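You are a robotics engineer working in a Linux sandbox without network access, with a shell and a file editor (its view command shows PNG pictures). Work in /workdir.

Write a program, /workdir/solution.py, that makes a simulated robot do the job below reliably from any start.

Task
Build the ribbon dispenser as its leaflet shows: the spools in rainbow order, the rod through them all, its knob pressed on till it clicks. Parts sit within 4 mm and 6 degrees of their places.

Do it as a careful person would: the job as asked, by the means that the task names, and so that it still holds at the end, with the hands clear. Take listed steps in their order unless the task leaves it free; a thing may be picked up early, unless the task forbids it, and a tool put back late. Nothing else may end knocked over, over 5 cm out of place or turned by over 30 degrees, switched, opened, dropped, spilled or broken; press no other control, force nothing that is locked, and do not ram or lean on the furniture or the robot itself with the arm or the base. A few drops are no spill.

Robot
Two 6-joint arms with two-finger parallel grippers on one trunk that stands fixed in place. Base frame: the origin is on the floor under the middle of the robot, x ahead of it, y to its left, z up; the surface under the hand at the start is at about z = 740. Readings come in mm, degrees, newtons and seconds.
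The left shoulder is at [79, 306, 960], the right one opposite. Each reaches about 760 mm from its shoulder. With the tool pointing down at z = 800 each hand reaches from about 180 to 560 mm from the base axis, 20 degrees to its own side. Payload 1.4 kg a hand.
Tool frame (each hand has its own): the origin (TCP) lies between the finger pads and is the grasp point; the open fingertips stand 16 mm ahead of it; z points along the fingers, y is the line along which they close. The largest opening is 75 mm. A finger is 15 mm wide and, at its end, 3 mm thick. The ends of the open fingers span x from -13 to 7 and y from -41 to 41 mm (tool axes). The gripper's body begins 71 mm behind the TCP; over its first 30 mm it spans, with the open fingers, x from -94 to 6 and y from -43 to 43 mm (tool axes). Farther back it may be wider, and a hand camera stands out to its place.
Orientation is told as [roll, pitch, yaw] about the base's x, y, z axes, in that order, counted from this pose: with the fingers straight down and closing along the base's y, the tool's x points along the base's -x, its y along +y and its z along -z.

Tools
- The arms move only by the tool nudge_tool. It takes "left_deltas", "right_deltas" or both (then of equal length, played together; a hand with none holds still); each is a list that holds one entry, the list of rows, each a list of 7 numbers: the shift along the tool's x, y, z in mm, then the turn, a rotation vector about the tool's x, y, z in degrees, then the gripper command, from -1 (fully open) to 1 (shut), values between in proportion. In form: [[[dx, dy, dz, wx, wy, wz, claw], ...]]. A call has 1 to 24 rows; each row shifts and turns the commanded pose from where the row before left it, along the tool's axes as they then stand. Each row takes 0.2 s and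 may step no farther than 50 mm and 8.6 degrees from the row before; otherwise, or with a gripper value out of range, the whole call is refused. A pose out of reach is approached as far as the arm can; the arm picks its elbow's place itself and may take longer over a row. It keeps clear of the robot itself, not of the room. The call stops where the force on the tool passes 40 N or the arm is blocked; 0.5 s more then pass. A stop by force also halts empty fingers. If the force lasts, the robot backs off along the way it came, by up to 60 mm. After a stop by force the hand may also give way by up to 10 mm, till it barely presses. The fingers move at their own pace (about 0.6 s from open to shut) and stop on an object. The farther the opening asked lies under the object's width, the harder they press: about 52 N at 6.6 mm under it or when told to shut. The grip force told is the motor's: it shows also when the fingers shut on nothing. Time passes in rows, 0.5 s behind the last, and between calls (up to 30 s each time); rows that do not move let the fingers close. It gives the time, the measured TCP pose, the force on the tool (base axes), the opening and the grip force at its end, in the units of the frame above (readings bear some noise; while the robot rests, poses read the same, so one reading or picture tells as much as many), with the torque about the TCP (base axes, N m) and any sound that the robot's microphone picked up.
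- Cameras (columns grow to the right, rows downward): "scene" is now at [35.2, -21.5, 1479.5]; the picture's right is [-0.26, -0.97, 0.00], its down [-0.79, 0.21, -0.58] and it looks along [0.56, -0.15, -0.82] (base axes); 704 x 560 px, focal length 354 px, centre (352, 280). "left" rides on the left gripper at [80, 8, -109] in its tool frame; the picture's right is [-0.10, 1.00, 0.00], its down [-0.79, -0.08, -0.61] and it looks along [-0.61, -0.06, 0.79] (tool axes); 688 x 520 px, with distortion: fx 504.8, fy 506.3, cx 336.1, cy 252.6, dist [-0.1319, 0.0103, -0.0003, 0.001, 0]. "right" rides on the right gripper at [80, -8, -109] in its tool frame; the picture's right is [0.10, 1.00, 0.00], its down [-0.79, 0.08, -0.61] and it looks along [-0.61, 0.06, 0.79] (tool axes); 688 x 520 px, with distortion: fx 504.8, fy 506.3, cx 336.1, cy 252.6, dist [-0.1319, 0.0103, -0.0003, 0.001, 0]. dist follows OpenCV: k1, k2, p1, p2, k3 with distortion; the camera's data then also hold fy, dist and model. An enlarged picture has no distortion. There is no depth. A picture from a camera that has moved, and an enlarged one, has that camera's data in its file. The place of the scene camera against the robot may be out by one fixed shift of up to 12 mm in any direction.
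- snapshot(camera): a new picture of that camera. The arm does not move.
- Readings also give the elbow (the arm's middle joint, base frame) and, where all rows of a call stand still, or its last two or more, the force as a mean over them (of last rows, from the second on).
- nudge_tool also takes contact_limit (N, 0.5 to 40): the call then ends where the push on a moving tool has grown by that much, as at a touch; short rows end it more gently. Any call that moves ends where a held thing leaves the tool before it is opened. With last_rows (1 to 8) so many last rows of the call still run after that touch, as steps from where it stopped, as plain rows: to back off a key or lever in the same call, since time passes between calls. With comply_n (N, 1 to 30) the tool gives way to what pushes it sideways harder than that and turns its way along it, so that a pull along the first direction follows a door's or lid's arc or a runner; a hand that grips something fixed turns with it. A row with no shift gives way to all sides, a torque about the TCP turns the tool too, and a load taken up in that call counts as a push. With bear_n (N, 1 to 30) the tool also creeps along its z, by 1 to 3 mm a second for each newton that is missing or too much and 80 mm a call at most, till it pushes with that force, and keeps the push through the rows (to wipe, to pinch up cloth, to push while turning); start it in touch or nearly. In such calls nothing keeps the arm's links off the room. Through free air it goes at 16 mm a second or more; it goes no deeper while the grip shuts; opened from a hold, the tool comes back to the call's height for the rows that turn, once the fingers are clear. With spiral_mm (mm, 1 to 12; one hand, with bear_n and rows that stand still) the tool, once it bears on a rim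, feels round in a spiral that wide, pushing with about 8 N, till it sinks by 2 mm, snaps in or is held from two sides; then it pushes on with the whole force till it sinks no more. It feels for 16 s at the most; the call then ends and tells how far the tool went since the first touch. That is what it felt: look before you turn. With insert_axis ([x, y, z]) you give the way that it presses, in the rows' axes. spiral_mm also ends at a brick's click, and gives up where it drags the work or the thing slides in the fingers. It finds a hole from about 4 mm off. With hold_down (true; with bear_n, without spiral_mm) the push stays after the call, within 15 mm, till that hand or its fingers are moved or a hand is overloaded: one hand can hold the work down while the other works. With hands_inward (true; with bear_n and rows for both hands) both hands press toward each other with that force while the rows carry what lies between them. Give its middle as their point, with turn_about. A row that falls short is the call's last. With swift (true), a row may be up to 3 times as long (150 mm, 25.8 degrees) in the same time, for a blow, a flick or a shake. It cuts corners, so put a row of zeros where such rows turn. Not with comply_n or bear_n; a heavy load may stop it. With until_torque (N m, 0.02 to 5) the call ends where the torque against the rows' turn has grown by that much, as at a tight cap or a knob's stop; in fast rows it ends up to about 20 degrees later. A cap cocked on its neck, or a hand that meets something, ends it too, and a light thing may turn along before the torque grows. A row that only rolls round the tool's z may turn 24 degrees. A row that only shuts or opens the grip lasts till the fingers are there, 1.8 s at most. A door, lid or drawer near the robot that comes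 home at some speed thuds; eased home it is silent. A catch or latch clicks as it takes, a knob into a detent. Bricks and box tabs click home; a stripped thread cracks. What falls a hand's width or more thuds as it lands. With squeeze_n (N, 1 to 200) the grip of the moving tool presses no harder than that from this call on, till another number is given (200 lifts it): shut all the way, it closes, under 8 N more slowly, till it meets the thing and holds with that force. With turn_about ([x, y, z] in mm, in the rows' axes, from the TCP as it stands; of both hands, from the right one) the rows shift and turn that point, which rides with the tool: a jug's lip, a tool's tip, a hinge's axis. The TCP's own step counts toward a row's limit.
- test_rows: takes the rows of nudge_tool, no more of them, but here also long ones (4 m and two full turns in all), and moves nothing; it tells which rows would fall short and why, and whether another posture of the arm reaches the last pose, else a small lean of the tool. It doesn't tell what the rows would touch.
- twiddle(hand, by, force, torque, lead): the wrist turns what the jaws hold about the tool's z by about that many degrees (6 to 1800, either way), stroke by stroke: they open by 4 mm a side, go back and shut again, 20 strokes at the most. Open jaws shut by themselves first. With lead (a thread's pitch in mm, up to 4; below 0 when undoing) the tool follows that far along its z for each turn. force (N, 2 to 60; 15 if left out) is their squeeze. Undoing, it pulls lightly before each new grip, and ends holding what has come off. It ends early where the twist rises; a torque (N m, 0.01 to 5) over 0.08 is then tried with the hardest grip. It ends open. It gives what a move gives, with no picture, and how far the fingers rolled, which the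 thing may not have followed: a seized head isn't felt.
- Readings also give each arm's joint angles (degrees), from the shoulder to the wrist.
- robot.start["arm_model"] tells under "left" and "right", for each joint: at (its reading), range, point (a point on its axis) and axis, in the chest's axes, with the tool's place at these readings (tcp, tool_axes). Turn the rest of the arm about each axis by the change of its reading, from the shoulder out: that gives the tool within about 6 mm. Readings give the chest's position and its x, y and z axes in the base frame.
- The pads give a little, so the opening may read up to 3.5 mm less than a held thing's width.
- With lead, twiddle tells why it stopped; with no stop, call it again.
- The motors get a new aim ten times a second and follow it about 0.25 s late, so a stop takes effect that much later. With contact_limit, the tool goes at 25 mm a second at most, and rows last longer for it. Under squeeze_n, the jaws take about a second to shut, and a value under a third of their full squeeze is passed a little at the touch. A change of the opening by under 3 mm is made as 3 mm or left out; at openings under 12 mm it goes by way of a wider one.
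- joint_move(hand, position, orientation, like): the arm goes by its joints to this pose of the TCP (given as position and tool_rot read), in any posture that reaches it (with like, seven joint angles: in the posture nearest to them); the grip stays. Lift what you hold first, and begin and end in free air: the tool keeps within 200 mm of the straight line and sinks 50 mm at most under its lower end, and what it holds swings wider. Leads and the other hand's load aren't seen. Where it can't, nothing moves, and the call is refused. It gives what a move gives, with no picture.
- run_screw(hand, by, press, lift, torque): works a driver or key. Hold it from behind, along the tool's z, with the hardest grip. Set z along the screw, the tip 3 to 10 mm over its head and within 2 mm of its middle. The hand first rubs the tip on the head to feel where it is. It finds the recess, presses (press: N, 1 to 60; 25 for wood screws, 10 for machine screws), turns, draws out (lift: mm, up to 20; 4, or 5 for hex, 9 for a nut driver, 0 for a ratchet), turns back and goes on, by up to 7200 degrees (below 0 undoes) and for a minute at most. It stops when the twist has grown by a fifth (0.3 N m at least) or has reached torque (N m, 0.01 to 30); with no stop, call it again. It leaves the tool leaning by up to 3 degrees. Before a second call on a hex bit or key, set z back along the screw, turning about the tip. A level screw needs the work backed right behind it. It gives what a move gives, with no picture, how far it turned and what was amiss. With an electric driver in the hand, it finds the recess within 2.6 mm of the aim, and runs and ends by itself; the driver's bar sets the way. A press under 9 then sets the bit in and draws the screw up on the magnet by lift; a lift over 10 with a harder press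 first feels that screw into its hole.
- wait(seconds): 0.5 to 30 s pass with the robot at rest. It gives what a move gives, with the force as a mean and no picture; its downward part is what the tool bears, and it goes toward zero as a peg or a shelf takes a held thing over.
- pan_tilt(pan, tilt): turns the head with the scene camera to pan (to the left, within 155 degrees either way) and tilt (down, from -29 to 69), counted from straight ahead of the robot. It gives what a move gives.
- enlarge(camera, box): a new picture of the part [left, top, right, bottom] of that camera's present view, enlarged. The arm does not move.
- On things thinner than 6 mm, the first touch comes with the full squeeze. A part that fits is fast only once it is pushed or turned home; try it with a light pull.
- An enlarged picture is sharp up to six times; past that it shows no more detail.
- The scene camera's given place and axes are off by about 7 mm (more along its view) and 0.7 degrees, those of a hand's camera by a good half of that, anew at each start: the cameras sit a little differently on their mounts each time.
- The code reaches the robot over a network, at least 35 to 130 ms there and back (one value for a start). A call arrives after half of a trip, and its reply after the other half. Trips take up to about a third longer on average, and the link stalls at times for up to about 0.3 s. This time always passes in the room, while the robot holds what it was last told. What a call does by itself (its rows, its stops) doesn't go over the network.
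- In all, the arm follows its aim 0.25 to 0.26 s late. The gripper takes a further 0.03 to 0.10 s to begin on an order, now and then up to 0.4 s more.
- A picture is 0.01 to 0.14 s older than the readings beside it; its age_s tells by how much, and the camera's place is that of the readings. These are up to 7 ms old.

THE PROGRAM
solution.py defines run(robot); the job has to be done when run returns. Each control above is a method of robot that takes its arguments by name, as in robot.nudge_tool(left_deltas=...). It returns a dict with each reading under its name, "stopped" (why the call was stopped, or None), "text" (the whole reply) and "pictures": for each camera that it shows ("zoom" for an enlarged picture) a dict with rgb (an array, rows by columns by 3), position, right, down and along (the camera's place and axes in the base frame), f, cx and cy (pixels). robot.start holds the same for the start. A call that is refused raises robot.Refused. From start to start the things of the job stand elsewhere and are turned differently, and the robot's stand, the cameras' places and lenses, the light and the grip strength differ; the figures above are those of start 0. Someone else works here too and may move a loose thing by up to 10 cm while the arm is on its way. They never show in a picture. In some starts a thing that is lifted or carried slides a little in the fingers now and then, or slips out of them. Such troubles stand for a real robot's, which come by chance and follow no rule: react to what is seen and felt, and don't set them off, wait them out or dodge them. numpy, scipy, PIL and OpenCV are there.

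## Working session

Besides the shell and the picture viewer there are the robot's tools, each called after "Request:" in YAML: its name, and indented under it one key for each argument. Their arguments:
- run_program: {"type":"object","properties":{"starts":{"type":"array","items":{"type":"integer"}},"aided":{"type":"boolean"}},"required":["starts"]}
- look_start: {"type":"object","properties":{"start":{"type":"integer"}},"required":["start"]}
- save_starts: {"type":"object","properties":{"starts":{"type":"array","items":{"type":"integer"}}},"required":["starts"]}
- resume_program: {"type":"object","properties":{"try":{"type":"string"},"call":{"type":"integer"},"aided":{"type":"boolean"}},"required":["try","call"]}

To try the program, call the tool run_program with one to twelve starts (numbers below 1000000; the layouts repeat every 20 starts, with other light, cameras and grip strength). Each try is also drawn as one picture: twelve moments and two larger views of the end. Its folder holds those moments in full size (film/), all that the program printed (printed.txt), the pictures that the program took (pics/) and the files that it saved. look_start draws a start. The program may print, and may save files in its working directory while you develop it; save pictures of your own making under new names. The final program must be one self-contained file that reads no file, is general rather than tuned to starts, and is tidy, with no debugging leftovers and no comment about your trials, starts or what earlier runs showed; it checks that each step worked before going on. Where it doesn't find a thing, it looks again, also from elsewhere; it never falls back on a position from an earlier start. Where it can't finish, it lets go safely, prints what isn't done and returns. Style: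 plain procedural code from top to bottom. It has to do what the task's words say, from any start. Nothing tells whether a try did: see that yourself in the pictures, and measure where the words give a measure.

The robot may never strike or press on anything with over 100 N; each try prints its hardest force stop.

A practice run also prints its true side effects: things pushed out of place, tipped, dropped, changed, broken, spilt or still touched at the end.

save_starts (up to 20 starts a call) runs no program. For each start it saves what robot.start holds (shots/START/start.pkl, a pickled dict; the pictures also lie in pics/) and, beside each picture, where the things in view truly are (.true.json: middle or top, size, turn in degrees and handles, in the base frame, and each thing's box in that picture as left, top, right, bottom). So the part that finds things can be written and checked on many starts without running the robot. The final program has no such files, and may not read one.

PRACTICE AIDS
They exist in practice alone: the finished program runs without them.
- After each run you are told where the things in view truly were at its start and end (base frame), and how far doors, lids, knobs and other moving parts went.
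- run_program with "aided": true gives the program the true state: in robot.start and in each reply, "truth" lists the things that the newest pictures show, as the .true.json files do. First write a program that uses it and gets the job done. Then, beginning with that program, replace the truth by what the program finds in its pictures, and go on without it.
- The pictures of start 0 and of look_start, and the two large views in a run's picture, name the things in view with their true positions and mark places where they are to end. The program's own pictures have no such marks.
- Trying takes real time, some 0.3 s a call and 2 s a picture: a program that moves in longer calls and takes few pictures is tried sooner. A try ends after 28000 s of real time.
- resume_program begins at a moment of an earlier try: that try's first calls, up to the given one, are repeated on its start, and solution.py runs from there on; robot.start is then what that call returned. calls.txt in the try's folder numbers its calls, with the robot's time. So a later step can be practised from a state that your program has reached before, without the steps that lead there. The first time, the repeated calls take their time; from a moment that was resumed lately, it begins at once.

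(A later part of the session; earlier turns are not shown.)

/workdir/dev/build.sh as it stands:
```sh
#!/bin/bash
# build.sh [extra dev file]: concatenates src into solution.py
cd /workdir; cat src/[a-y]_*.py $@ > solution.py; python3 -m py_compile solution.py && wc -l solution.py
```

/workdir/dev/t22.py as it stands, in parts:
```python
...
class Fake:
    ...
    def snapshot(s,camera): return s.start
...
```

```bash
cd /workdir; cat src/i_hands.py; cat dev/z_dev.py | head -120
```

```text
# ---------------------------------------------------------------- taking, lining up and letting go

GRIP_DOUBT = [1.5, 0.5, 1.5, 0.5, 1.5, 0.5]


def foot_of(job, hand):
    return apply(inv(job["kit"]), job[hand]["plane"][:3, 3])


def passable(job, hand, tool, points, radius=0.0):
    """A pose of the tool, moved out to a radius round the arm's foot, raised till its points pass over everything,
    and leaned as little as it takes to be in reach."""
    out = (tool[:3, 3] - foot_of(job, hand)) * (1, 1, 0)
    for lean in (*sorted(range(-30, 31, 2), key=abs), 0):
        leaned = moved(tool, np.r_[out * max(0, radius - norm(out)), np.cross(out, Z) * lean] / norm(out))
        leaned = lifted(leaned, max(0, CLEAR_HEIGHT - apply(leaned, points)[:, 2].min()))
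        if room_at(job, hand, leaned) > 1:
            break
    return leaned


def fly(job, hand, pose):
    """Take the tool up, across and down to a pose, so that it and what it holds pass over everything."""
    now = tool_now(job, hand)
    points = np.vstack([apply(inv(now) @ thing["pose"], thing["shape"]["points"]) for thing in hand_things(job, hand)])
    up, over = passable(job, hand, now, points), passable(job, hand, pose, points)
    radius = min(norm((end[:3, 3] - foot_of(job, hand))[:2]) for end in (up, over))
    across = [passable(job, hand, tool, points, radius) for tool in path_through(up, [over], FAST)]
    job[hand]["watching"] = False
    return travel(job, {hand: path_through(now, [up], FAST) + across + path_through(over, [pose], FAST)}, (45.0, 7.5))


def go_over(job, hand, pose):
    """Fly to a pose; if the arm does not get there, once more by way of the middle of its reach."""
    middle = inv(job["kit"]) @ tool_pose((380, SIDE[hand] * 300, 960), tool_numbers(pose)[3] / 2)
    return fly(job, hand, pose) or not has_lost(job, hand) and fly(job, hand, middle) and fly(job, hand, pose)


def stand_by(job, hand, busy=()):
    """Keep an empty hand clear of the other arm's busy poses; it watches the board if it can."""
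    arm = job[hand]
    if arm["held"] is None and not (arm["watching"] and arms_apart(job, hand, tool_now(job, hand), busy)):
        pose, arm["claw"] = watch_pose(job, hand, busy), -1.0
        arm["watching"] = go_over(job, hand, parked(job, hand) if pose is None else pose) and pose is not None


def between_pads(arm, grasp):
    """The nearest pose in the hand that the flat pads allow: a part can only slide and turn between them."""
    return twist(untwist(grasp @ inv(arm["planned"])) * [1, 0, 1, 0, 1, 0]) @ arm["planned"]


def measure(job, views, part, prior, doubt, rough=False):
    """Fit a part to views, from near a pose and, if need be, from farther round. Tell whether it was seen.
    A rail that is known only roughly may lie far off along its length."""
    others, near = surroundings(job, part), dict(part, pose=prior)
    result = fit(views, near, [near], others, doubt, None, (14, 8, 5, 3))
    starts = [prior] * (result["match"] < 0.72)
    if rough and part["kind"] == "rail":
        starts += [pose for pose in [slid_to_colour(views, near, others)] if pose is not near["pose"]]
    for start in starts:
        far = dict(part, pose=start)
        search(views[-1], far, [far], others, 9 * doubt, 50, 40, 4)
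        second = fit(views, far, [far], others, 9 * doubt, start)
        if second["match"] > result["match"] + max(0.05, 12 / max(second["count"], 1)) and second["score"] > 0.8 * result["score"]:
            near, result = far, second
    part["quality"] = result["match"] * min(result["count"] / 15, 1)
    part["pose"] = near["pose"] if part["quality"] > 0.45 else prior
    return part["quality"] > 0.45


def views_of(job, hand, part, watched):
    """What the hand's camera shows, and perhaps what the other's shows of a part over the board."""
    views = [hand_view(job, hand)]
    if watched and job[OTHER[hand]]["watching"]:
        views.append(hand_view(job, OTHER[hand], (middle_of(part) + (0, 0, BOARD_TOP)) / 2))
    return views[:1] + [view for view in views[1:] if view["match"] and views[0]["match"]]


def look_at(job, hand, part, watched=False, rough=False):
    """Measure a part, held or resting. Tell whether it was seen."""
    views, arm, tool = views_of(job, hand, part, watched), job[hand], tool_now(job, hand)
    if arm["held"] is not part:
        return measure(job, views, part, part["pose"], resting_doubt(part, 1.5, 1.5, 1.5 if part["kind"] == "rod" else 0.5), rough)
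    prior = tool @ between_pads(arm, arm["grasp"])
    seen = measure(job, views, part, prior, doubt_at(GRIP_DOUBT, tool, prior))
    arm["grasp"] = inv(tool) @ part["pose"]
    return seen


def grips(job, hand, part):
    """Whether the fingers stand as far apart as they do on this part."""
    width = GRIP_WIDTH[part["kind"]]
    return max(1.0, width - 6) < width_of(job, hand) < width + 3


def has_lost(job, hand):
    return job[hand]["held"] is not None and not grips(job, hand, job[hand]["held"])


def take(job, part, plan):
    """Look at a part, close the fingers on it and tell whether they hold it."""
    hand, arm = plan["hand"], job[plan["hand"]]
    for _ in range(3):
        stand_by(job, OTHER[hand], [lifted(plan[end], height) for end in ("take", "leave") for height in (0, 100)])
        arm["claw"], reach = 1 - min(GRIP_WIDTH[part["kind"]] + 14, 75) / 37.5, inv(plan["start"]) @ plan["take"]
        if not go_over(job, hand, lifted(plan["take"], 50)) or not look_at(job, hand, part, rough=True):
            return False
        if norm(offset(plan["take"], part["pose"] @ reach)) < 9:
            break
        plan = plan_carry(job, hand, part, part["pose"], plan["goal"])
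        if plan is None:
            return False
    else:
        return False
    slack = np.array([1.8, 1, 1.8, 1, 1, 1]) if part["kind"] in ("plate", "divider") else 1.0
    for height, tolerance in ((25, 1.3 * slack), (0, 2.0 * slack)):
        for _ in range(3):
            target = lifted(part["pose"] @ reach, height)
            arrived = run_in(job, hand, aim_for(job, hand, target), 12 * Z) if height else travel(job, {hand: [target]}, SLOW)
            if not arrived or not look_at(job, hand, part):
                return False
            error = np.abs(untwist(inv(lifted(part["pose"] @ reach, height)) @ tool_now(job, hand)))
            if np.all(error < tolerance):
                break
        if np.any(error > 4.5 * slack):
            return False
    set_opening(job, hand, 0)
    if not grips(job, hand, part):
        return False
    arm["held"], arm["planned"] = part, inv(plan["leave"]) @ plan["goal"]
    arm["grasp"] = between_pads(arm, inv(tool_now(job, hand)) @ part["pose"] @ reach @ arm["planned"])
    part["pose"] = arm["taken from"] = tool_now(job, hand) @ arm["grasp"]
    return True


def aim_with(job, hand, pose):
    """The aim that takes the held part to a pose."""
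    return aim_for(job, hand, pose @ inv(job[hand]["grasp"]))


def line_up(job, hand, target, away, tolerance):
    """Bring the held part to a pose in free air, by sight."""
    part = job[hand]["held"]
    for _ in range(5):
        arrived = run_in(job, hand, aim_with(job, hand, target), away)
        if has_lost(job, hand):
            return False
        look_at(job, hand, part, True)
        error = np.abs(offset(part["pose"], target) / tolerance).max()
        if arrived and error < 1:
            break
    return error < 4


def let_go(job, hand):
    """Ease the push, open the fingers a little and draw them off."""
    arm, part = job[hand], job[hand]["held"]
    tool = tool_now(job, hand)
    part["pose"] = tool @ arm["grasp"]
    glide(job, hand, [aim_for(job, hand, tool)])
    set_opening(job, hand, 1.13 * GRIP_WIDTH[part["kind"]] + 8)
    arm["held"] = None
    glide(job, hand, [aim_for(job, hand, lifted(tool, 18))])
    travel(job, {hand: [lifted(tool, 45)]}, BRISK)


# ======================= DEV ONLY
import pickle,os,json,time,traceback
CFG=json.load(open('/workdir/dev/cfg.json'))
np.set_printoptions(precision=2,suppress=True,linewidth=220)
LOG=None;CALLS=[0];NPIC=[0];VIEWS=[];T0=time.time()
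def log(*a):
    print(*a,file=LOG,flush=True)
def fmt(v,n=1): return '['+' '.join(f'{x:.{n}f}' for x in v)+']'
class Counted:
    def __init__(s,r): s.r=r;s.start=r.start;s.Refused=r.Refused
    def __getattr__(s,n):
        f=getattr(s.r,n)
        def g(**k):
            if CALLS[0]>=CFG.get('calls',1e9): raise SystemError('call limit')
            CALLS[0]+=1;r=f(**k)
            if n=='test_rows' and 'short' in r['text']: log(f'   #{CALLS[0]} WHY',re.sub(r'(, \d+)+','',r['text'])[:150])
            t=' '.join(l for l in r['text'].splitlines() if l.split(':')[0] not in r)
            if n=='nudge_tool' and (t or r['stopped']): log(f'   #{CALLS[0]} REMARK',r['stopped'],t[:600])
            if 'left_position' in r: print(CALLS[0],n[:5],r['clock'],','.join(x[0]+str(len(k[x][0])) for x in k if 'deltas' in x),*[fmt(r[h+'_position'])+fmt(r[h+'_tool_rot'])+'F'+fmt(r[h+'_ft_force'])+f"w{r[h+'_width']} g{r[h+'_gripper_force']} |" for h in HANDS],file=TRACE,flush=True)
            for key in r:
                if 'sound' in key or 'heard' in key: log(f'   #{CALLS[0]} SOUND',r[key])
            return r
        return g
def draw(view,things,others,col,im):
    try: p,t,l=visible_edges(view,things,others)
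    except ValueError: return
    if len(p):
        for (u,v) in edge_pixels(view,p[~l],t[~l])[0]: cv2.circle(im,(int(u*16),int(v*16)),8,col,-1,cv2.LINE_AA,4)
_hv=hand_view
def hand_view(job,hand,spot=None):
    before=tool_now(job,hand);v=_hv(job,hand,spot);v['hand']=hand;v['call']=CALLS[0]
    v['jump']=offset(before,tool_now(job,hand));VIEWS.append(v);del VIEWS[:-4]
    if v['match']<0.6 or norm(v['jump'][:3])>4 or CFG.get('views'): log(f"     #{CALLS[0]} view {hand} m{v['match']:.2f} jump {fmt(v['jump'])}")
    if v['match']<0.5: save(job,v,None)
    return v
def save(job,v,part,old=None):
    im=np.clip(v['rgb'],0,255).astype(np.uint8);hands=hand_things(job,'left')+hand_things(job,'right')
    draw(v,[t for t in standing(job) if t is not old],hands,(0,255,255),im)
    if part is not None: draw(v,[part],[t for t in standing(job)+hands if t is not old],(0,255,0),im)
    cv2.imwrite(f"v{v['call']:04d}.jpg",im[:,:,::-1],[1,85])
_me=measure
def measure(job,views,part,prior,doubt,rough=False):
    hand=views[0].get('hand','left');[v.setdefault('call',CALLS[0]+1000) for v in views];held=job[hand]['held'] is part;r=_me(job,views,part,prior,doubt,rough);tool=tool_now(job,hand);pose=part['pose']
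    for v in views: save(job,v,dict(part,pose=pose),part)
    part['pose']=pose
    log(f"   #{CALLS[0]} look {'held' if held else 'free'} {int(r)} q{part['quality']:.2f} m{fmt([v.get('match',1) for v in views],2)} at {fmt(offset(np.eye(4),part['pose'] if part['pose'][0,0]>0 else part['pose']@turn(Z,180)))}",
        ('slid '+fmt(untwist(inv(tool)@part['pose']@inv(prior)@tool))) if held else 'tool '+fmt(apply(inv(part['pose']),tool[:3,3])),f"w{width_of(job,hand):.1f} F{fmt(job['reading'][hand+'_ft_force'],0)}")
    return r
_ss=see_seated
def see_seated(job,views,part,goal):
    r=_ss(job,views,part,goal)
    if not r: log('   NOTE not seated',part['colour'],part['kind'],fmt(untwist(inv(goal)@part['pose'])))
    return r
_pt=strain
def strain(job,*a):
    r=_pt(job,*a)
    if r!='click': log('   NOTE strain',a[1:],r)
    return r
_ri=run_in
def run_in(job,hand,aim,away):
    r=_ri(job,hand,aim,away)
    if CFG.get('lag'): log('      lag',fmt(job[hand]['lag']),fmt(np.degrees(joint_turns(job[hand],job[hand]['aim'])[0]-joint_turns(job[hand],job[hand]['told'])[0]),2))
    return r
_fm=find_missing
def find_missing(job,view):
    _fm(job,view);view['call']=CALLS[0];save(job,view,None);pickle.dump((view,job['parts']),open(f'fm{CALLS[0]}.pkl','wb'));log('missing',missing_parts(job))
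_cb=check_board
def check_board(job):
    a=job['board']['pose'];_cb(job)
    if a is not job['board']['pose']: log('   BOARD',fmt(untwist(job['board']['pose']),2))
_lr=look_round
def look_round(job,*a):
    log(f'  #{CALLS[0]} LOOKROUND',a[:2]);print('lookround',CALLS[0],a[:2]);return _lr(job,*a)
_dr=drive
def drive(job,paths):
    r=_dr(job,paths)
    if not r:
        log(f'   #{CALLS[0]} SHORT',*[h+fmt(tool_numbers(job[h]['told']),0)+'->'+fmt(tool_numbers(p[-1]),0) for h,p in paths.items()])
    return r
_take=take
def take(job,part,plan):
    log(f"  #{CALLS[0]} take {plan['hand']} {part['colour']} {part['kind']} cost {plan['cost']:.1f}",fmt(tool_numbers(plan['take']),0),'->',fmt(tool_numbers(plan['leave']),0))
    return _take(job,part,plan)
def checkpoint(job,k):
    pickle.dump((CALLS[0],k,job['robot'].start,{n:v for n,v in job.items() if n!='robot'}),open(f'ck{k:02d}.pkl','wb'))
    log(f'== step {k} at call {CALLS[0]} clock {job["reading"]["clock"]} real {time.time()-T0:.0f}')
FIRST=[0]
_begin=begin
def begin(job):
    robot=job['robot'];r=_begin(job);log('begin',r);log('missing',missing_parts(job),'kit',fmt(untwist(job['kit'])));return r
_fill=fill
def fill(job,*step):
    k=[s[2] is step[2] for s in STEPS].index(True)
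    if k<FIRST[0]: return True
    checkpoint(job,k)
    if k>=CFG.get('last',99): raise SystemError('last')
    r=_fill(job,*step)
    if not r: print('FAILED',k)
    elif k==len(STEPS)-1: checkpoint(job,k+1)
    return r
_run=run
def run(robot):
    global LOG,TRACE,begin,new_job
    TRACE=open('trace.txt','w');LOG=open('log.txt','w');robot=Counted(robot)
    try:
        if robot.start.get('clock',1)>0.5 or 'arm_model' not in robot.start:
            CALLS[0],FIRST[0],robot.start,job=pickle.load(open(CFG['resume'],'rb'));job['robot']=robot
            for p in job['parts']+[job['board']]:
                p['shape']=SHAPES[p['kind']]
                if p['place'] is not None: p['place']=next(s[2] for s in STEPS if np.allclose(s[2],p['place']))
            new_job=lambda robot:job;begin=lambda job:True
        _run(robot)
    except SystemError as e: print('SYS',e)
    except Exception:
        log(traceback.format_exc());print(traceback.format_exc()[-600:])
_ue=unknown_errors
_pv=place_view
def place_view(job,hand,view):
```

```bash
cd /workdir; ls runs/033_start215/pics/*.png | xargs -n1 basename | tr '\n' ' ' | cut -c1-2000; echo; cat runs/033_start215/pics/060_*.json | cut -c1-500
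```

```text
000_left.png 000_right.png 000_scene.png 001_left.png 002_right.png 007_scene.png 008_zoom.png 009_zoom.png 013_left.png 017_left.png 024_left.png 028_right.png 032_right.png 039_right.png 044_left.png 047_left.png 050_left.png 054_left.png 058_zoom.png 062_left.png 063_zoom.png 066_left.png 067_zoom.png 073_left.png 074_zoom.png 083_left.png 084_zoom.png 088_left.png 091_left.png 094_left.png 097_left.png 102_zoom.png 105_left.png 106_zoom.png 110_left.png 111_zoom.png 117_left.png 118_zoom.png 126_left.png 127_zoom.png 131_left.png 134_left.png 137_left.png 141_zoom.png 145_left.png 146_zoom.png 149_left.png 150_zoom.png 156_left.png 157_zoom.png 165_left.png 166_zoom.png 170_left.png 173_left.png 176_left.png 179_left.png 183_zoom.png 187_left.png 188_zoom.png 191_left.png 192_zoom.png 195_left.png 196_zoom.png 199_left.png 200_zoom.png 206_left.png 207_zoom.png 215_left.png 216_zoom.png 220_left.png 223_left.png 226_left.png 229_left.png 233_zoom.png 246_zoom.png 247_zoom.png 253_zoom.png 263_zoom.png 268_zoom.png 269_zoom.png 277_left.png 280_left.png 283_left.png 288_zoom.png 291_left.png 292_zoom.png 295_left.png 296_zoom.png 302_left.png 303_zoom.png 311_left.png 312_zoom.png 315_left.png 318_left.png 321_left.png 324_left.png 329_zoom.png 332_left.png 333_zoom.png 336_left.png 337_zoom.png 342_left.png 343_zoom.png 352_left.png 353_zoom.png 363_zoom.png 364_zoom.png 370_zoom.png 379_zoom.png 385_zoom.png 386_zoom.png 393_right.png 399_left.png 404_right.png 409_left.png 415_right.png 420_left.png 433_zoom.png 434_zoom.png 439_zoom.png 448_zoom.png 454_zoom.png 455_zoom.png 462_right.png 467_left.png 473_right.png 478_left.png 483_right.png 489_left.png 496_zoom.png 497_zoom.png 502_zoom.png 512_zoom.png 517_zoom.png 518_zoom.png 525_right.png 531_left.png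 536_right.png 541_left.png 548_zoom.png 549_zoom.png 555_zoom.png 564_zoom.png 569_zoom.png 570_zoom.png 578_right.png 583_left.png 588_right.png 593_left.png 598_right.png 604_left.png 611_zoom.png 612_zo
cat: 'runs/033_start215/pics/060_*.json': No such file or directory
```

```bash
cd /workdir; cat > dev/tile.py <<'E'
import cv2,numpy as np,sys,glob,os
r='/workdir/runs/'+sys.argv[1]+'/pics/'
lo,hi=int(sys.argv[2]),int(sys.argv[3]);cols=int(sys.argv[4]) if len(sys.argv)>4 else 4
fs=[f for f in sorted(glob.glob(r+'*.png'),key=lambda f:int(os.path.basename(f).split('_')[0])) if lo<=int(os.path.basename(f).split('_')[0])<=hi and (len(sys.argv)<6 or sys.argv[5] in f)]
w=1500//cols;h=w*3//4
ims=[]
for f in fs:
    im=cv2.resize(cv2.imread(f),(w,h),interpolation=cv2.INTER_AREA);cv2.putText(im,os.path.basename(f),(3,14),0,0.5,(0,0,255),1);ims.append(im)
ims+=[ims[0]*0]*(-len(ims)%cols)
cv2.imwrite('/tmp/a.jpg',np.vstack([np.hstack(ims[i:i+cols]) for i in range(0,len(ims),cols)]))
E
python3 dev/tile.py 033_start215 183 253
```

```text
(no output)
```

View /tmp/a.jpg

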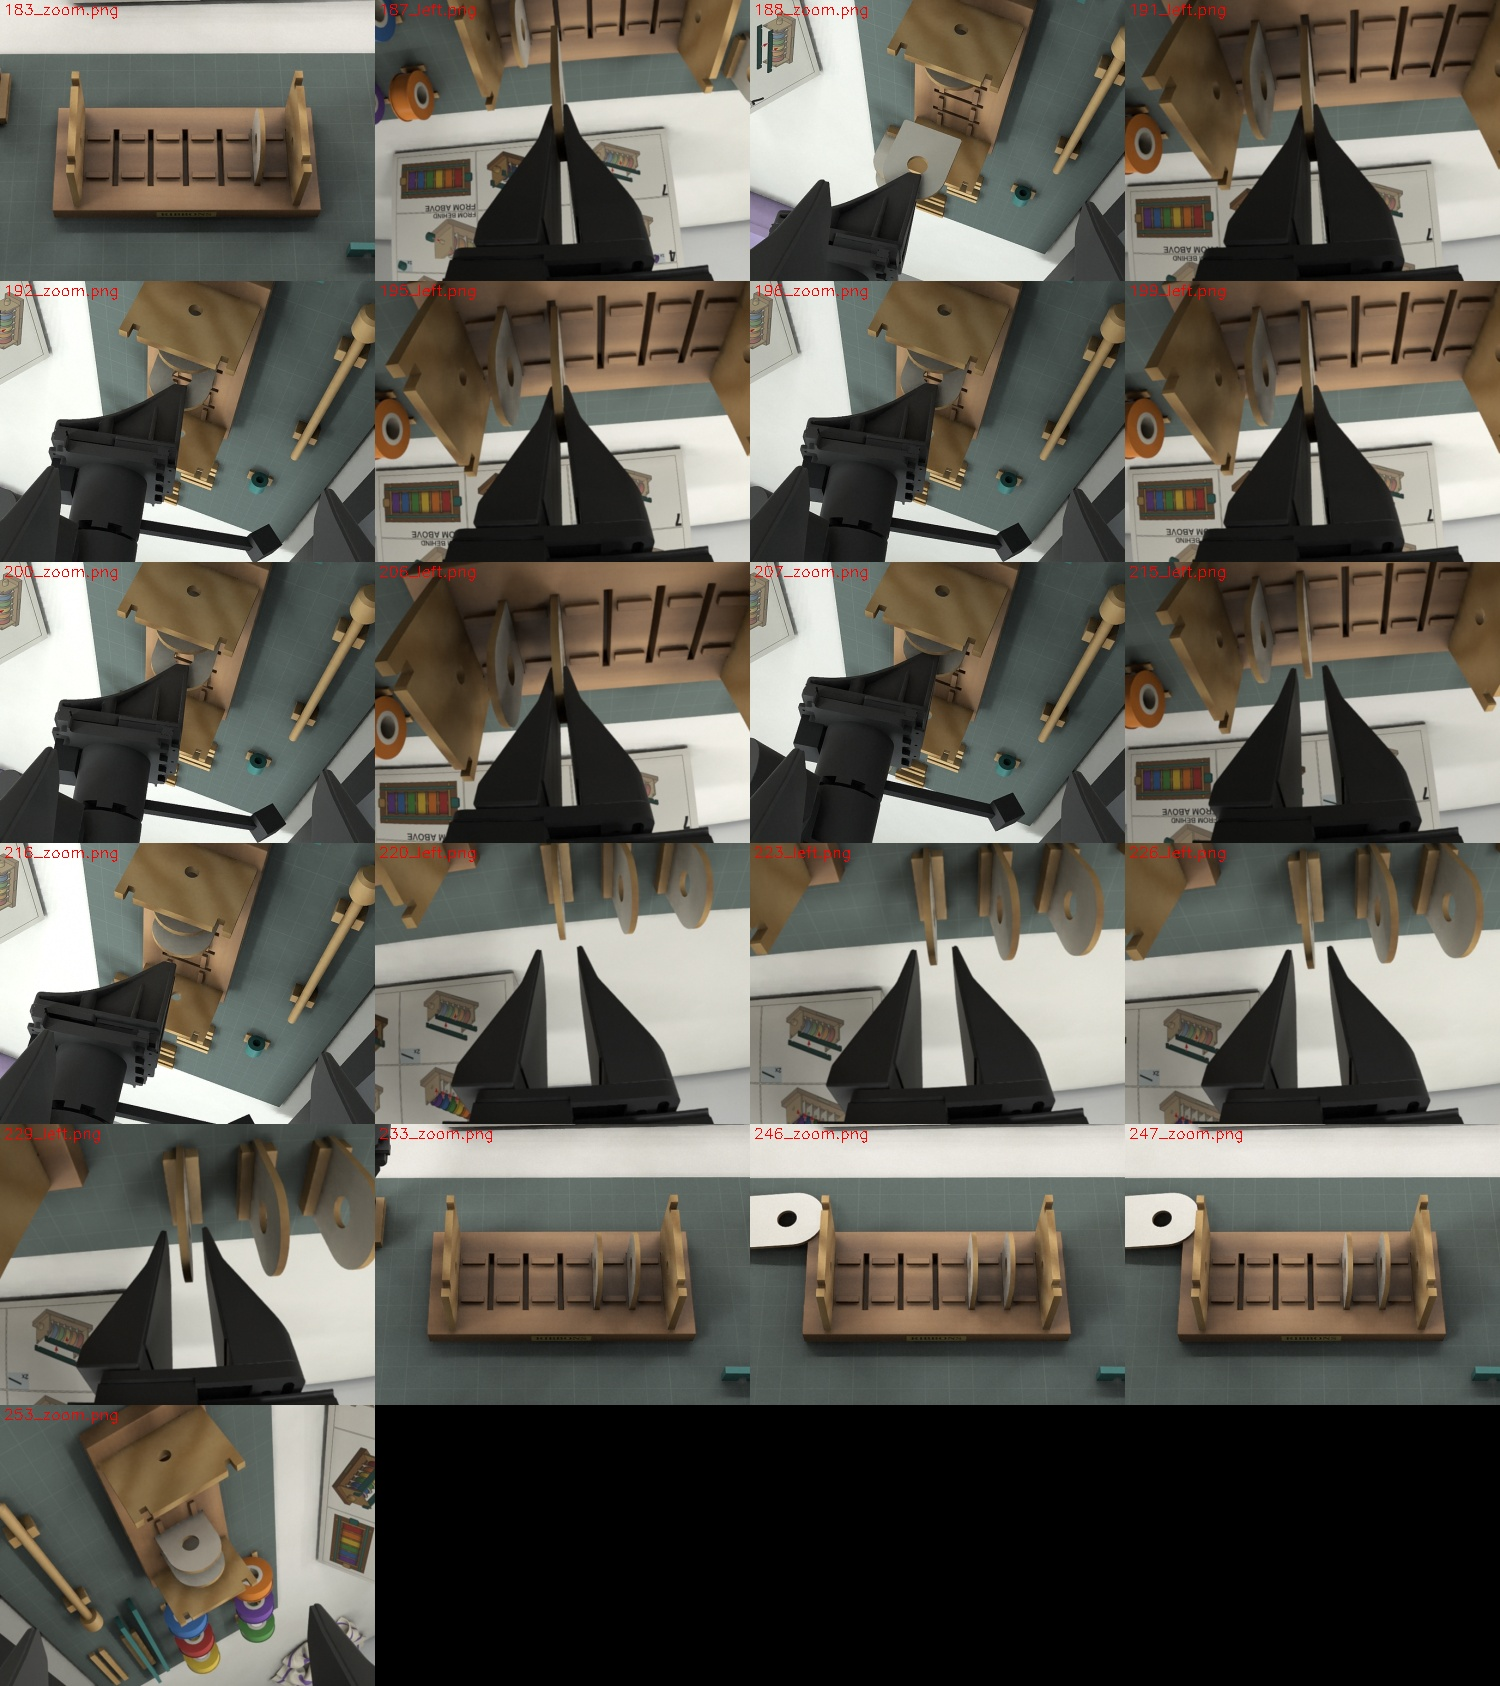

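```bash
cd /workdir; grep -h "REMARK" runs/*/log.txt | sed 's/#[0-9]*//; s/[0-9.]\+/N/g' | cut -c1-140 | sort | uniq -c | sort -rn | head -20
```

```text
      5     REMARK stopped in row N (right hand): the force on the tool passed its limit at N N (the readings are from after the stop); the commande
      1     REMARK stopped in row N (left hand): the force on the tool passed its limit at N N (the readings are from after the stop); the commanded
```

```bash
cd /workdir; grep -i "REMARK" runs/*/log.txt | grep -iv "force on\|short\|blocked" | cut -c1-220 | head -40; ls runs | cut -c1-3 | uniq -c | tr '\n' ' '
```

```text
      1 002       1 003       1 004       1 005       1 006       1 007       5 008       1 009       1 010       1 011       1 012       1 013       1 014       1 015       1 016       4 017       1 018       8 019      10 020       1 021      10 022       3 023      12 024      12 025       1 028       1 029       1 030      12 031       1 032      12 033 
```

```bash
cd /workdir; cat > solution.py <<'E'
def run(robot):
    print(robot.start["text"])
    for camera in ("left", "right", "scene"):
        robot.snapshot(camera=camera)
E
grep -n "def grasps_of\|def grasp" -A45 src/h_plan.py | head -120
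```

```text
30:def grasps_for(kind):
31-    """Poses of the tool in a part's own frame, each with how little it is liked."""
32-    grasps = []
33-    for pitch in range(0, 61, 5) if kind in ("plate", "divider") else ():
34-        lean = turn(Y, -pitch)
35-        if kind == "plate":
36-            grasps += [(shift(x, 0, 76) @ lean @ DOWN, abs(pitch - 10) / 15 - x / 30) for x in (0, -20)]
37-        else:
38-            grasps.append((shift(0, 0, 46) @ lean @ shift(0, 0, 21) @ DOWN, abs(pitch - 10) / 15))
39-    for tilt in range(0, 51, 5) if kind == "spool" else ():
40-        grasps += [(turn(X, tilt) @ shift(0, y, back) @ turn(Z, 90) @ DOWN, abs(y) / 4 + (back - 8) / 6)
41-                   for y in (-2, 0, 2) for back in (8, 11)]
42-    for tilt, yaw, cost in ((40, 90, 0), (45, 90, 0.3), (20, -90, 0.5), (10, -90, 0.8), (0, -90, 1.5)) if kind == "rod" else ():
43-        grasps.append((shift(0, -104, 0) @ turn(X, tilt) @ shift(0, 0, 5) @ turn(Z, yaw) @ DOWN, cost))
44-    for tilt in range(30, 56, 5) if kind == "knob" else ():
45-        grasps.append((shift(0, 2, -5.5) @ turn(X, -tilt) @ turn(Z, -90) @ DOWN @ shift(*-FINGER_CORNER), abs(tilt - 45) / 15))
46-    for tilt in (-10, 0, 10, 20, 30, 40, 45, 50) if kind == "rail" else ():
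47-        grasps += [(shift(0, y, 25) @ turn(X, tilt) @ turn(Z, 90) @ DOWN, abs(tilt) / 15 + (y / 20) ** 2)
48-                   for y in (0, -25, 25, -45, 45)]
49-    return grasps
50-
51-
52-def likenesses(kind, pose):
53-    """Poses in which a part looks the same as in this one, each with how little it is liked."""
54-    if kind in ("plate", "divider", "rail"):
55-        return [(pose, 0.0), (pose @ turn(Z, 180), 0.0)]
56-    upright = pose @ turn(Y, np.degrees(np.arctan2(pose[2, 0], pose[2, 2])))
57-    rolled = [(upright @ turn(Y, roll), abs(roll) / 15) for roll in (0, -5, 5, -10, 10, -20, 20, -30, 30, -40, 40)]
58-    return [(pose @ turn(Z, flip), cost) for pose, cost in rolled for flip in ((0, 180) if kind == "spool" else (0,))]
59-
60-
61-def carry_lift(kind, pose):
62-    """How far a part in this pose has to be lifted to pass over everything."""
63-    corners = np.vstack([solid[3] for solid in SHAPES[kind]["solids"]])
64-    return CLEAR_HEIGHT - apply(pose, corners)[:, 2].min()
65-
66-
67-def ways_to_take(kind, pose):
68-    """The likenesses of a part's pose; a rail that stands close to something can also be tipped by the closing fingers."""
69-    leans = (0, -8, 8, -14, 14, -20, 20, -26, 26) if kind == "rail" else (0,)
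70-    return [(like @ shift(0, 0, 14) @ turn(Y, lean) @ shift(0, 0, -14), cost + abs(lean) / 8)
71-            for lean in leans for like, cost in likenesses(kind, pose)]
72-
73-
74-def ways_in(kind, goal):
75-    """Moves of a part away from its goal that seating it takes; it comes in by the first."""
```

Request:
resume_program:
  try: "033_start215"
  call: 209

```text
start 215: the program ran to its end; ended at 271 s after 3 calls; force stops 0; side effects: none; picture: runs/034_start215/film.png
truly, at the start (base frame, mm): wooden end plate middle [395.0, 340.0, 788.0], turned -90.0 degrees; wooden end plate middle [395.0, 295.0, 788.0], turned -90.0 degrees; white divider middle [440.0, 240.0, 783.0], turned -90.0 degrees; white divider middle [440.0, 195.0, 783.0], turned -90.0 degrees; white divider middle [440.0, 150.0, 783.0], turned -90.0 degrees; white divider middle [345.0, 240.0, 783.0], turned -90.0 degrees; white divider middle [345.0, 195.0, 783.0], turned -90.0 degrees; red satin spool middle [340.0, -290.0, 774.0], turned -180.0 degrees; orange satin spool middle [440.0, -220.0, 774.0], turned -180.0 degrees; yellow satin spool middle [340.0, -360.0, 774.0], turned -180.0 degrees; green satin spool middle [440.0, -360.0, 774.0], turned -180.0 degrees; blue satin spool middle [340.0, -220.0, 774.0], turned -180.0 degrees; purple satin spool middle [440.0, -290.0, 774.0], turned -180.0 degrees; wooden spool rod middle [235.0, -29.0, 762.0], turned -16.0 degrees; teal notched rail middle [260.0, -285.0, 756.0], turned -90.0 degrees; teal notched rail middle [283.0, -261.0, 756.0], turned -91.0 degrees
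truly, at the end (base frame, mm): wooden end plate middle [370.0, 71.0, 796.0], turned -90.0 degrees; wooden end plate middle [370.0, -111.0, 796.0], turned -90.0 degrees; white divider middle [440.0, 240.0, 783.0], turned -90.0 degrees; white divider middle [440.0, 195.0, 783.0], turned -90.0 degrees; white divider middle [435.0, 115.0, 765.0], turned -90.0 degrees; white divider middle [370.0, -50.0, 791.0], turned -90.0 degrees; white divider middle [370.0, -80.0, 791.0], turned -90.0 degrees; red satin spool middle [340.0, -290.0, 774.0], turned 180.0 degrees; orange satin spool middle [440.0, -220.0, 774.0], turned 180.0 degrees; yellow satin spool middle [340.0, -360.0, 774.0], turned 180.0 degrees; green satin spool middle [440.0, -360.0, 774.0], turned 180.0 degrees; blue satin spool middle [340.0, -220.0, 774.0], turned 180.0 degrees; purple satin spool middle [440.0, -290.0, 774.0], turned 180.0 degrees; wooden spool rod middle [235.0, -29.0, 762.0], turned -17.0 degrees; teal notched rail middle [260.0, -285.0, 756.0], turned -90.0 degrees; teal notched rail middle [283.0, -261.0, 756.0], turned -91.0 degrees
clock: 270.7
left_position: [433.8, 150.3, 913.0]
left_tool_rot: [2.1, -8.0, 0.1]
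left_ft_force: [-1.1, 0.1, 0.3]
left_wrist_torque: [-0.01, 0.0, -0.01]
left_width: 0.0
left_gripper_force: 39.4
left_joint angles: [21.6, 33.1, 0.0, 76.0, 64.2, 94.9, 21.6]
left_elbow: [213.0, 240.0, 1180.9]
right_position: [299.0, -308.7, 1050.6]
right_tool_rot: [-21.8, -25.4, 104.2]
right_ft_force: [0.1, 0.2, 0.8]
right_wrist_torque: [0.0, 0.0, -0.01]
right_width: 74.9
right_gripper_force: 0.1
right_joint angles: [-14.9, -17.9, 0.0, 105.4, 83.7, 58.1, -111.5]
right_elbow: [0.9, -283.9, 1211.0]
left joints allow a turn about the tool's z of: [140.0, -100.0]
chest position: [0.1, 0.0, 960.0]
chest axes: [[1.0, 0.0, 0.0], [0.0, 1.0, 0.0], [0.0, 0.0, 1.0]]
head pan, tilt: [-0.1, 61.9]
stopped in row 7 (left hand): the held thing left the tool; the commanded pose is now the measured one
```

```bash
cd /workdir; dev/build.sh; cmp solution.py dev/solution_033.py && echo same
python3 - <<'E'
import cv2,numpy as np,glob,os
ims=[]
for s in (201,202,204,206,209,210,217,218,211,214,223):
    fs=sorted(glob.glob(f'/workdir/runs/033_start{s}/pics/*zoom.png'),key=lambda f:int(os.path.basename(f).split('_')[0]))
    im=cv2.resize(cv2.imread(fs[-3]),(500,375),interpolation=cv2.INTER_AREA);cv2.putText(im,str(s),(3,18),0,0.7,(0,0,255),2);ims.append(im)
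ims+=[ims[0]*0]
cv2.imwrite('/tmp/b.jpg',np.vstack([np.hstack(ims[i:i+3]) for i in range(0,12,3)]))
E
ls runs/033_start218/pics/*.png | xargs -n1 basename | sort -n | tail -330 | tr '\n' ' ' | sed 's/.png//g' | cut -c1-3500
```

```text
1884 solution.py
same
470_right 471_zoom 474_right 475_zoom 479_right 480_zoom 488_right 489_zoom 492_right 495_right 499_right 502_right 506_zoom 509_right 510_zoom 513_right 514_zoom 517_right 518_zoom 521_right 522_zoom 525_right 526_zoom 529_right 530_zoom 539_right 540_zoom 545_right 548_right 551_right 555_right 558_right 562_zoom 567_right 568_zoom 571_right 572_zoom 575_right 576_zoom 579_right 580_zoom 583_right 584_zoom 587_right 588_zoom 592_right 593_zoom 601_right 602_zoom 607_right 611_right 614_right 617_right 621_zoom 626_right 627_zoom 630_right 631_zoom 634_right 635_zoom 638_right 639_zoom 642_right 643_zoom 646_right 647_zoom 656_right 657_zoom 660_right 663_right 666_right 669_right 673_zoom 676_right 677_zoom 681_right 682_zoom 685_right 686_zoom 689_right 690_zoom 693_right 694_zoom 697_right 698_zoom 706_right 707_zoom 710_right 713_right 716_right 719_right 723_right 727_zoom 730_right 731_zoom 734_right 735_zoom 738_right 739_zoom 742_right 743_zoom 746_right 747_zoom 750_right 751_zoom 759_right 760_zoom 766_right 769_right 772_right 775_right 779_zoom 782_right 783_zoom 786_right 787_zoom 790_right 791_zoom 794_right 795_zoom 798_right 799_zoom 802_right 803_zoom 806_right 807_zoom 810_right 811_zoom 815_right 816_zoom 819_left 822_left 825_left 828_left 832_zoom 835_left 838_left 841_left 875_left 880_right 883_right 886_right 889_right 892_right 896_zoom 901_right 902_zoom 906_right 907_zoom 910_right 911_zoom 916_right 917_zoom 922_right 923_zoom 928_right 929_zoom 934_right 935_zoom 941_right 942_zoom 947_right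 948_zoom 953_right 954_zoom 957_right 958_zoom 961_right 962_zoom 967_right 968_zoom 976_right 977_zoom 982_right 983_zoom 988_right 989_zoom 994_right 995_zoom 1000_right 1001_zoom 1006_right 1007_zoom 1010_right 1011_zoom 1014_right 1015_zoom 1019_right 1020_zoom 1025_right 1026_zoom 1031_right 1032_zoom 1035_right 1036_zoom 1044_right 1045_zoom 1062_zoom 1063_zoom 1068_zoom 1077_zoom 1082_zoom 1083_zoom 1090_right 1098_right 1101_right 1104_right 1107_right 1110_right 1114_zoom 1121_right 1122_zoom 1125_right 1126_zoom 1129_right 1130_zoom 1135_right 1136_zoom 1141_right 1142_zoom 1147_right 1148_zoom 1154_right 1155_zoom 1160_right 1161_zoom 1166_right 1167_zoom 1172_right 1173_zoom 1176_right 1177_zoom 1180_right 1181_zoom 1184_right 1185_zoom 1188_right 1189_zoom 1194_right 1195_zoom 1200_right 1201_zoom 1206_right 1207_zoom 1213_right 1214_zoom 1219_right 1220_zoom 1225_right 1226_zoom 1231_right 1232_zoom 1235_right 1236_zoom 1241_right 1242_zoom 1247_right 1248_zoom 1253_right 1254_zoom 1260_right 1261_zoom 1266_right 1267_zoom 1272_right 1273_zoom 1278_right 1279_zoom 1282_right 1283_zoom 1288_right 1289_zoom 1294_right 1295_zoom 1300_right 1301_zoom 1306_right 1307_zoom 1313_right 1314_zoom 1321_right 1322_zoom 1327_right 1328_zoom 1331_right 1332_zoom 1335_right 1336_zoom 1340_right 1341_zoom 1344_right 1345_zoom 1348_right 1349_zoom 1354_right 1355_zoom 1360_right 1361_zoom 1365_right 1366_zoom 1371_right 1372_zoom 1377_right 1378_zoom 1384_right 1385_zoom 1390_right 1391_zoom 1394_right 1395_zoom 1398_right 1399_zoom 1402_right 1403_zoom 1406_right 1407_zoom 1412_right 1413_zoom 1418_right 1419_zoom 1422_right 1423_zoom 1426_right 1427_zoom 1436_right 1437_zoom 1450_zoom 1451_zoom 1456_zoom 1465_zoom 
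```

View /tmp/b.jpg

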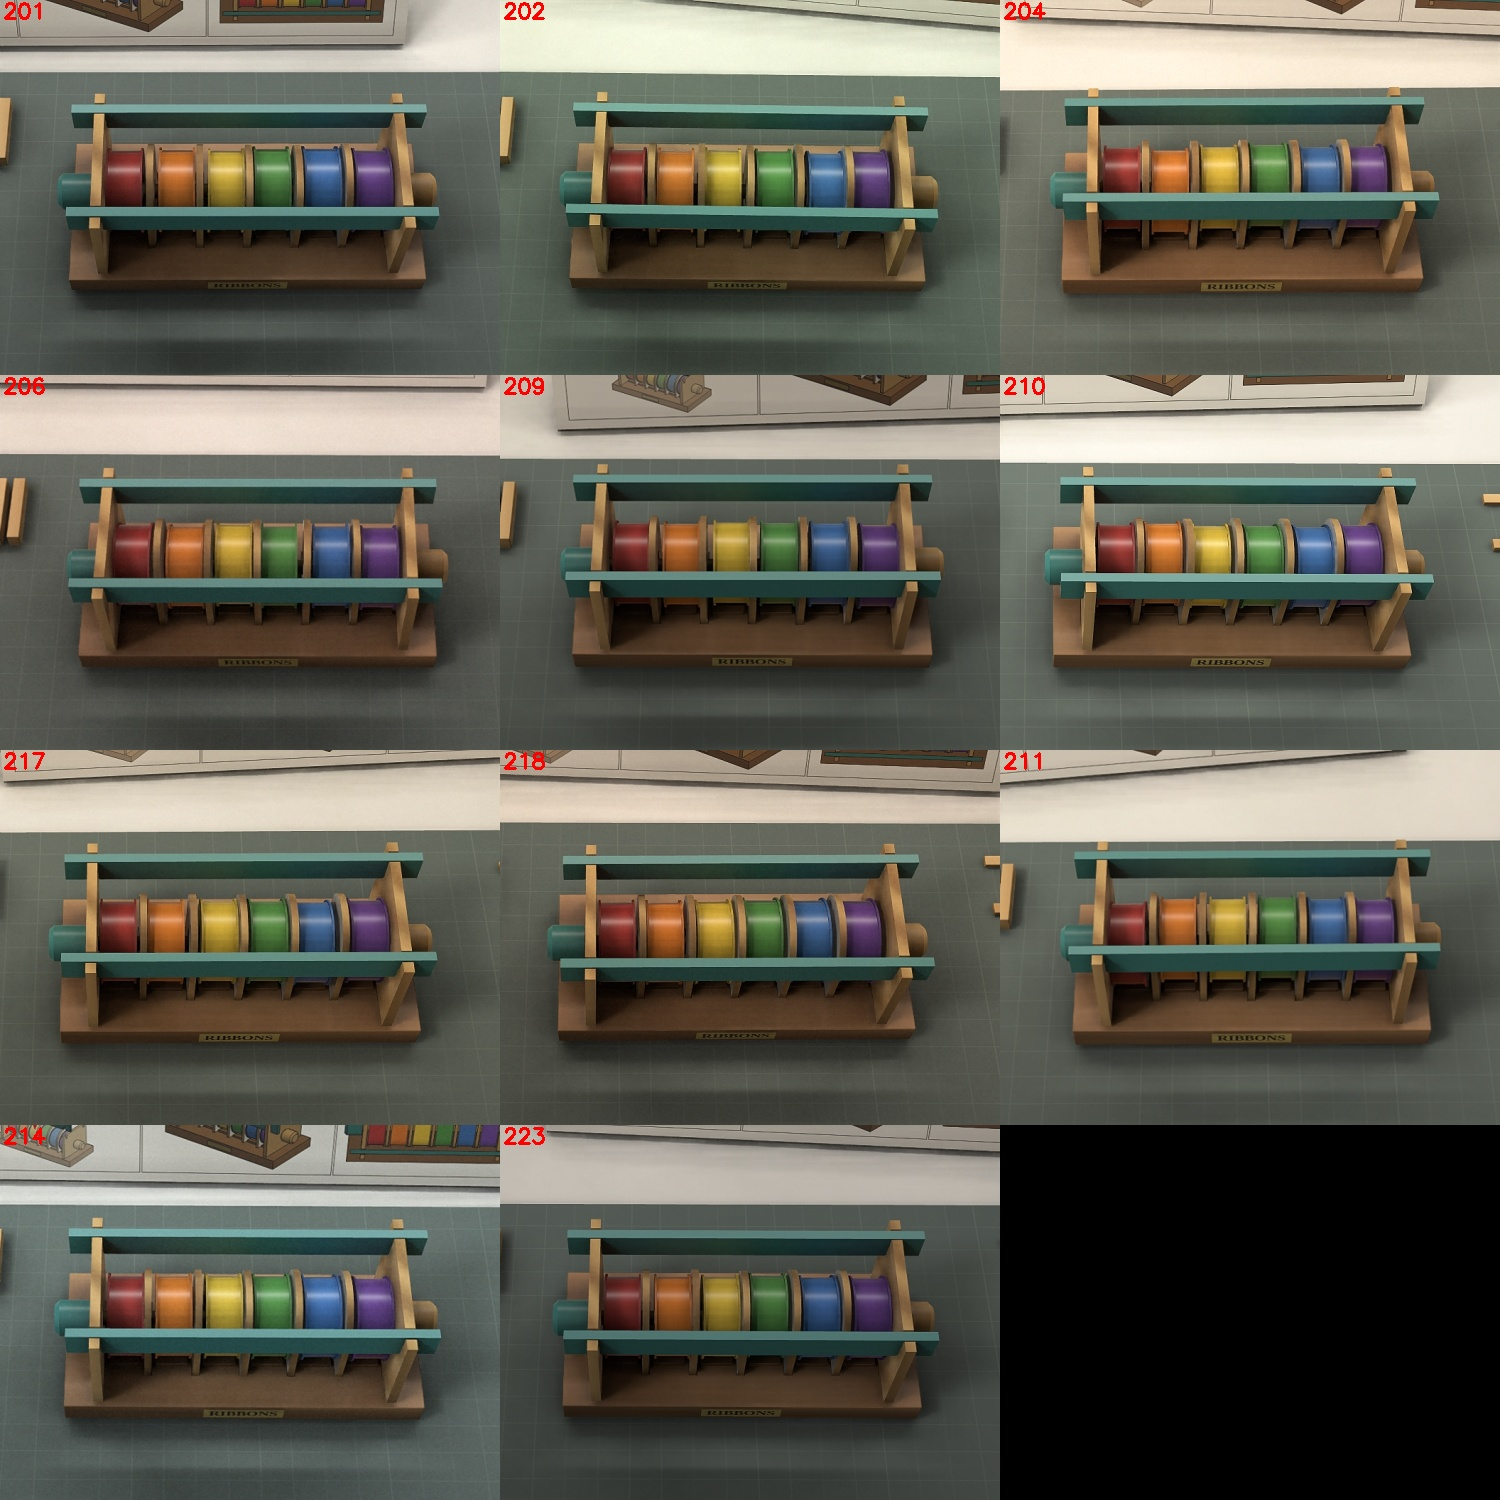

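```bash
cd /workdir; python3 dev/tile.py 033_start218 1121 1174 4
```

```text
(no output)
```

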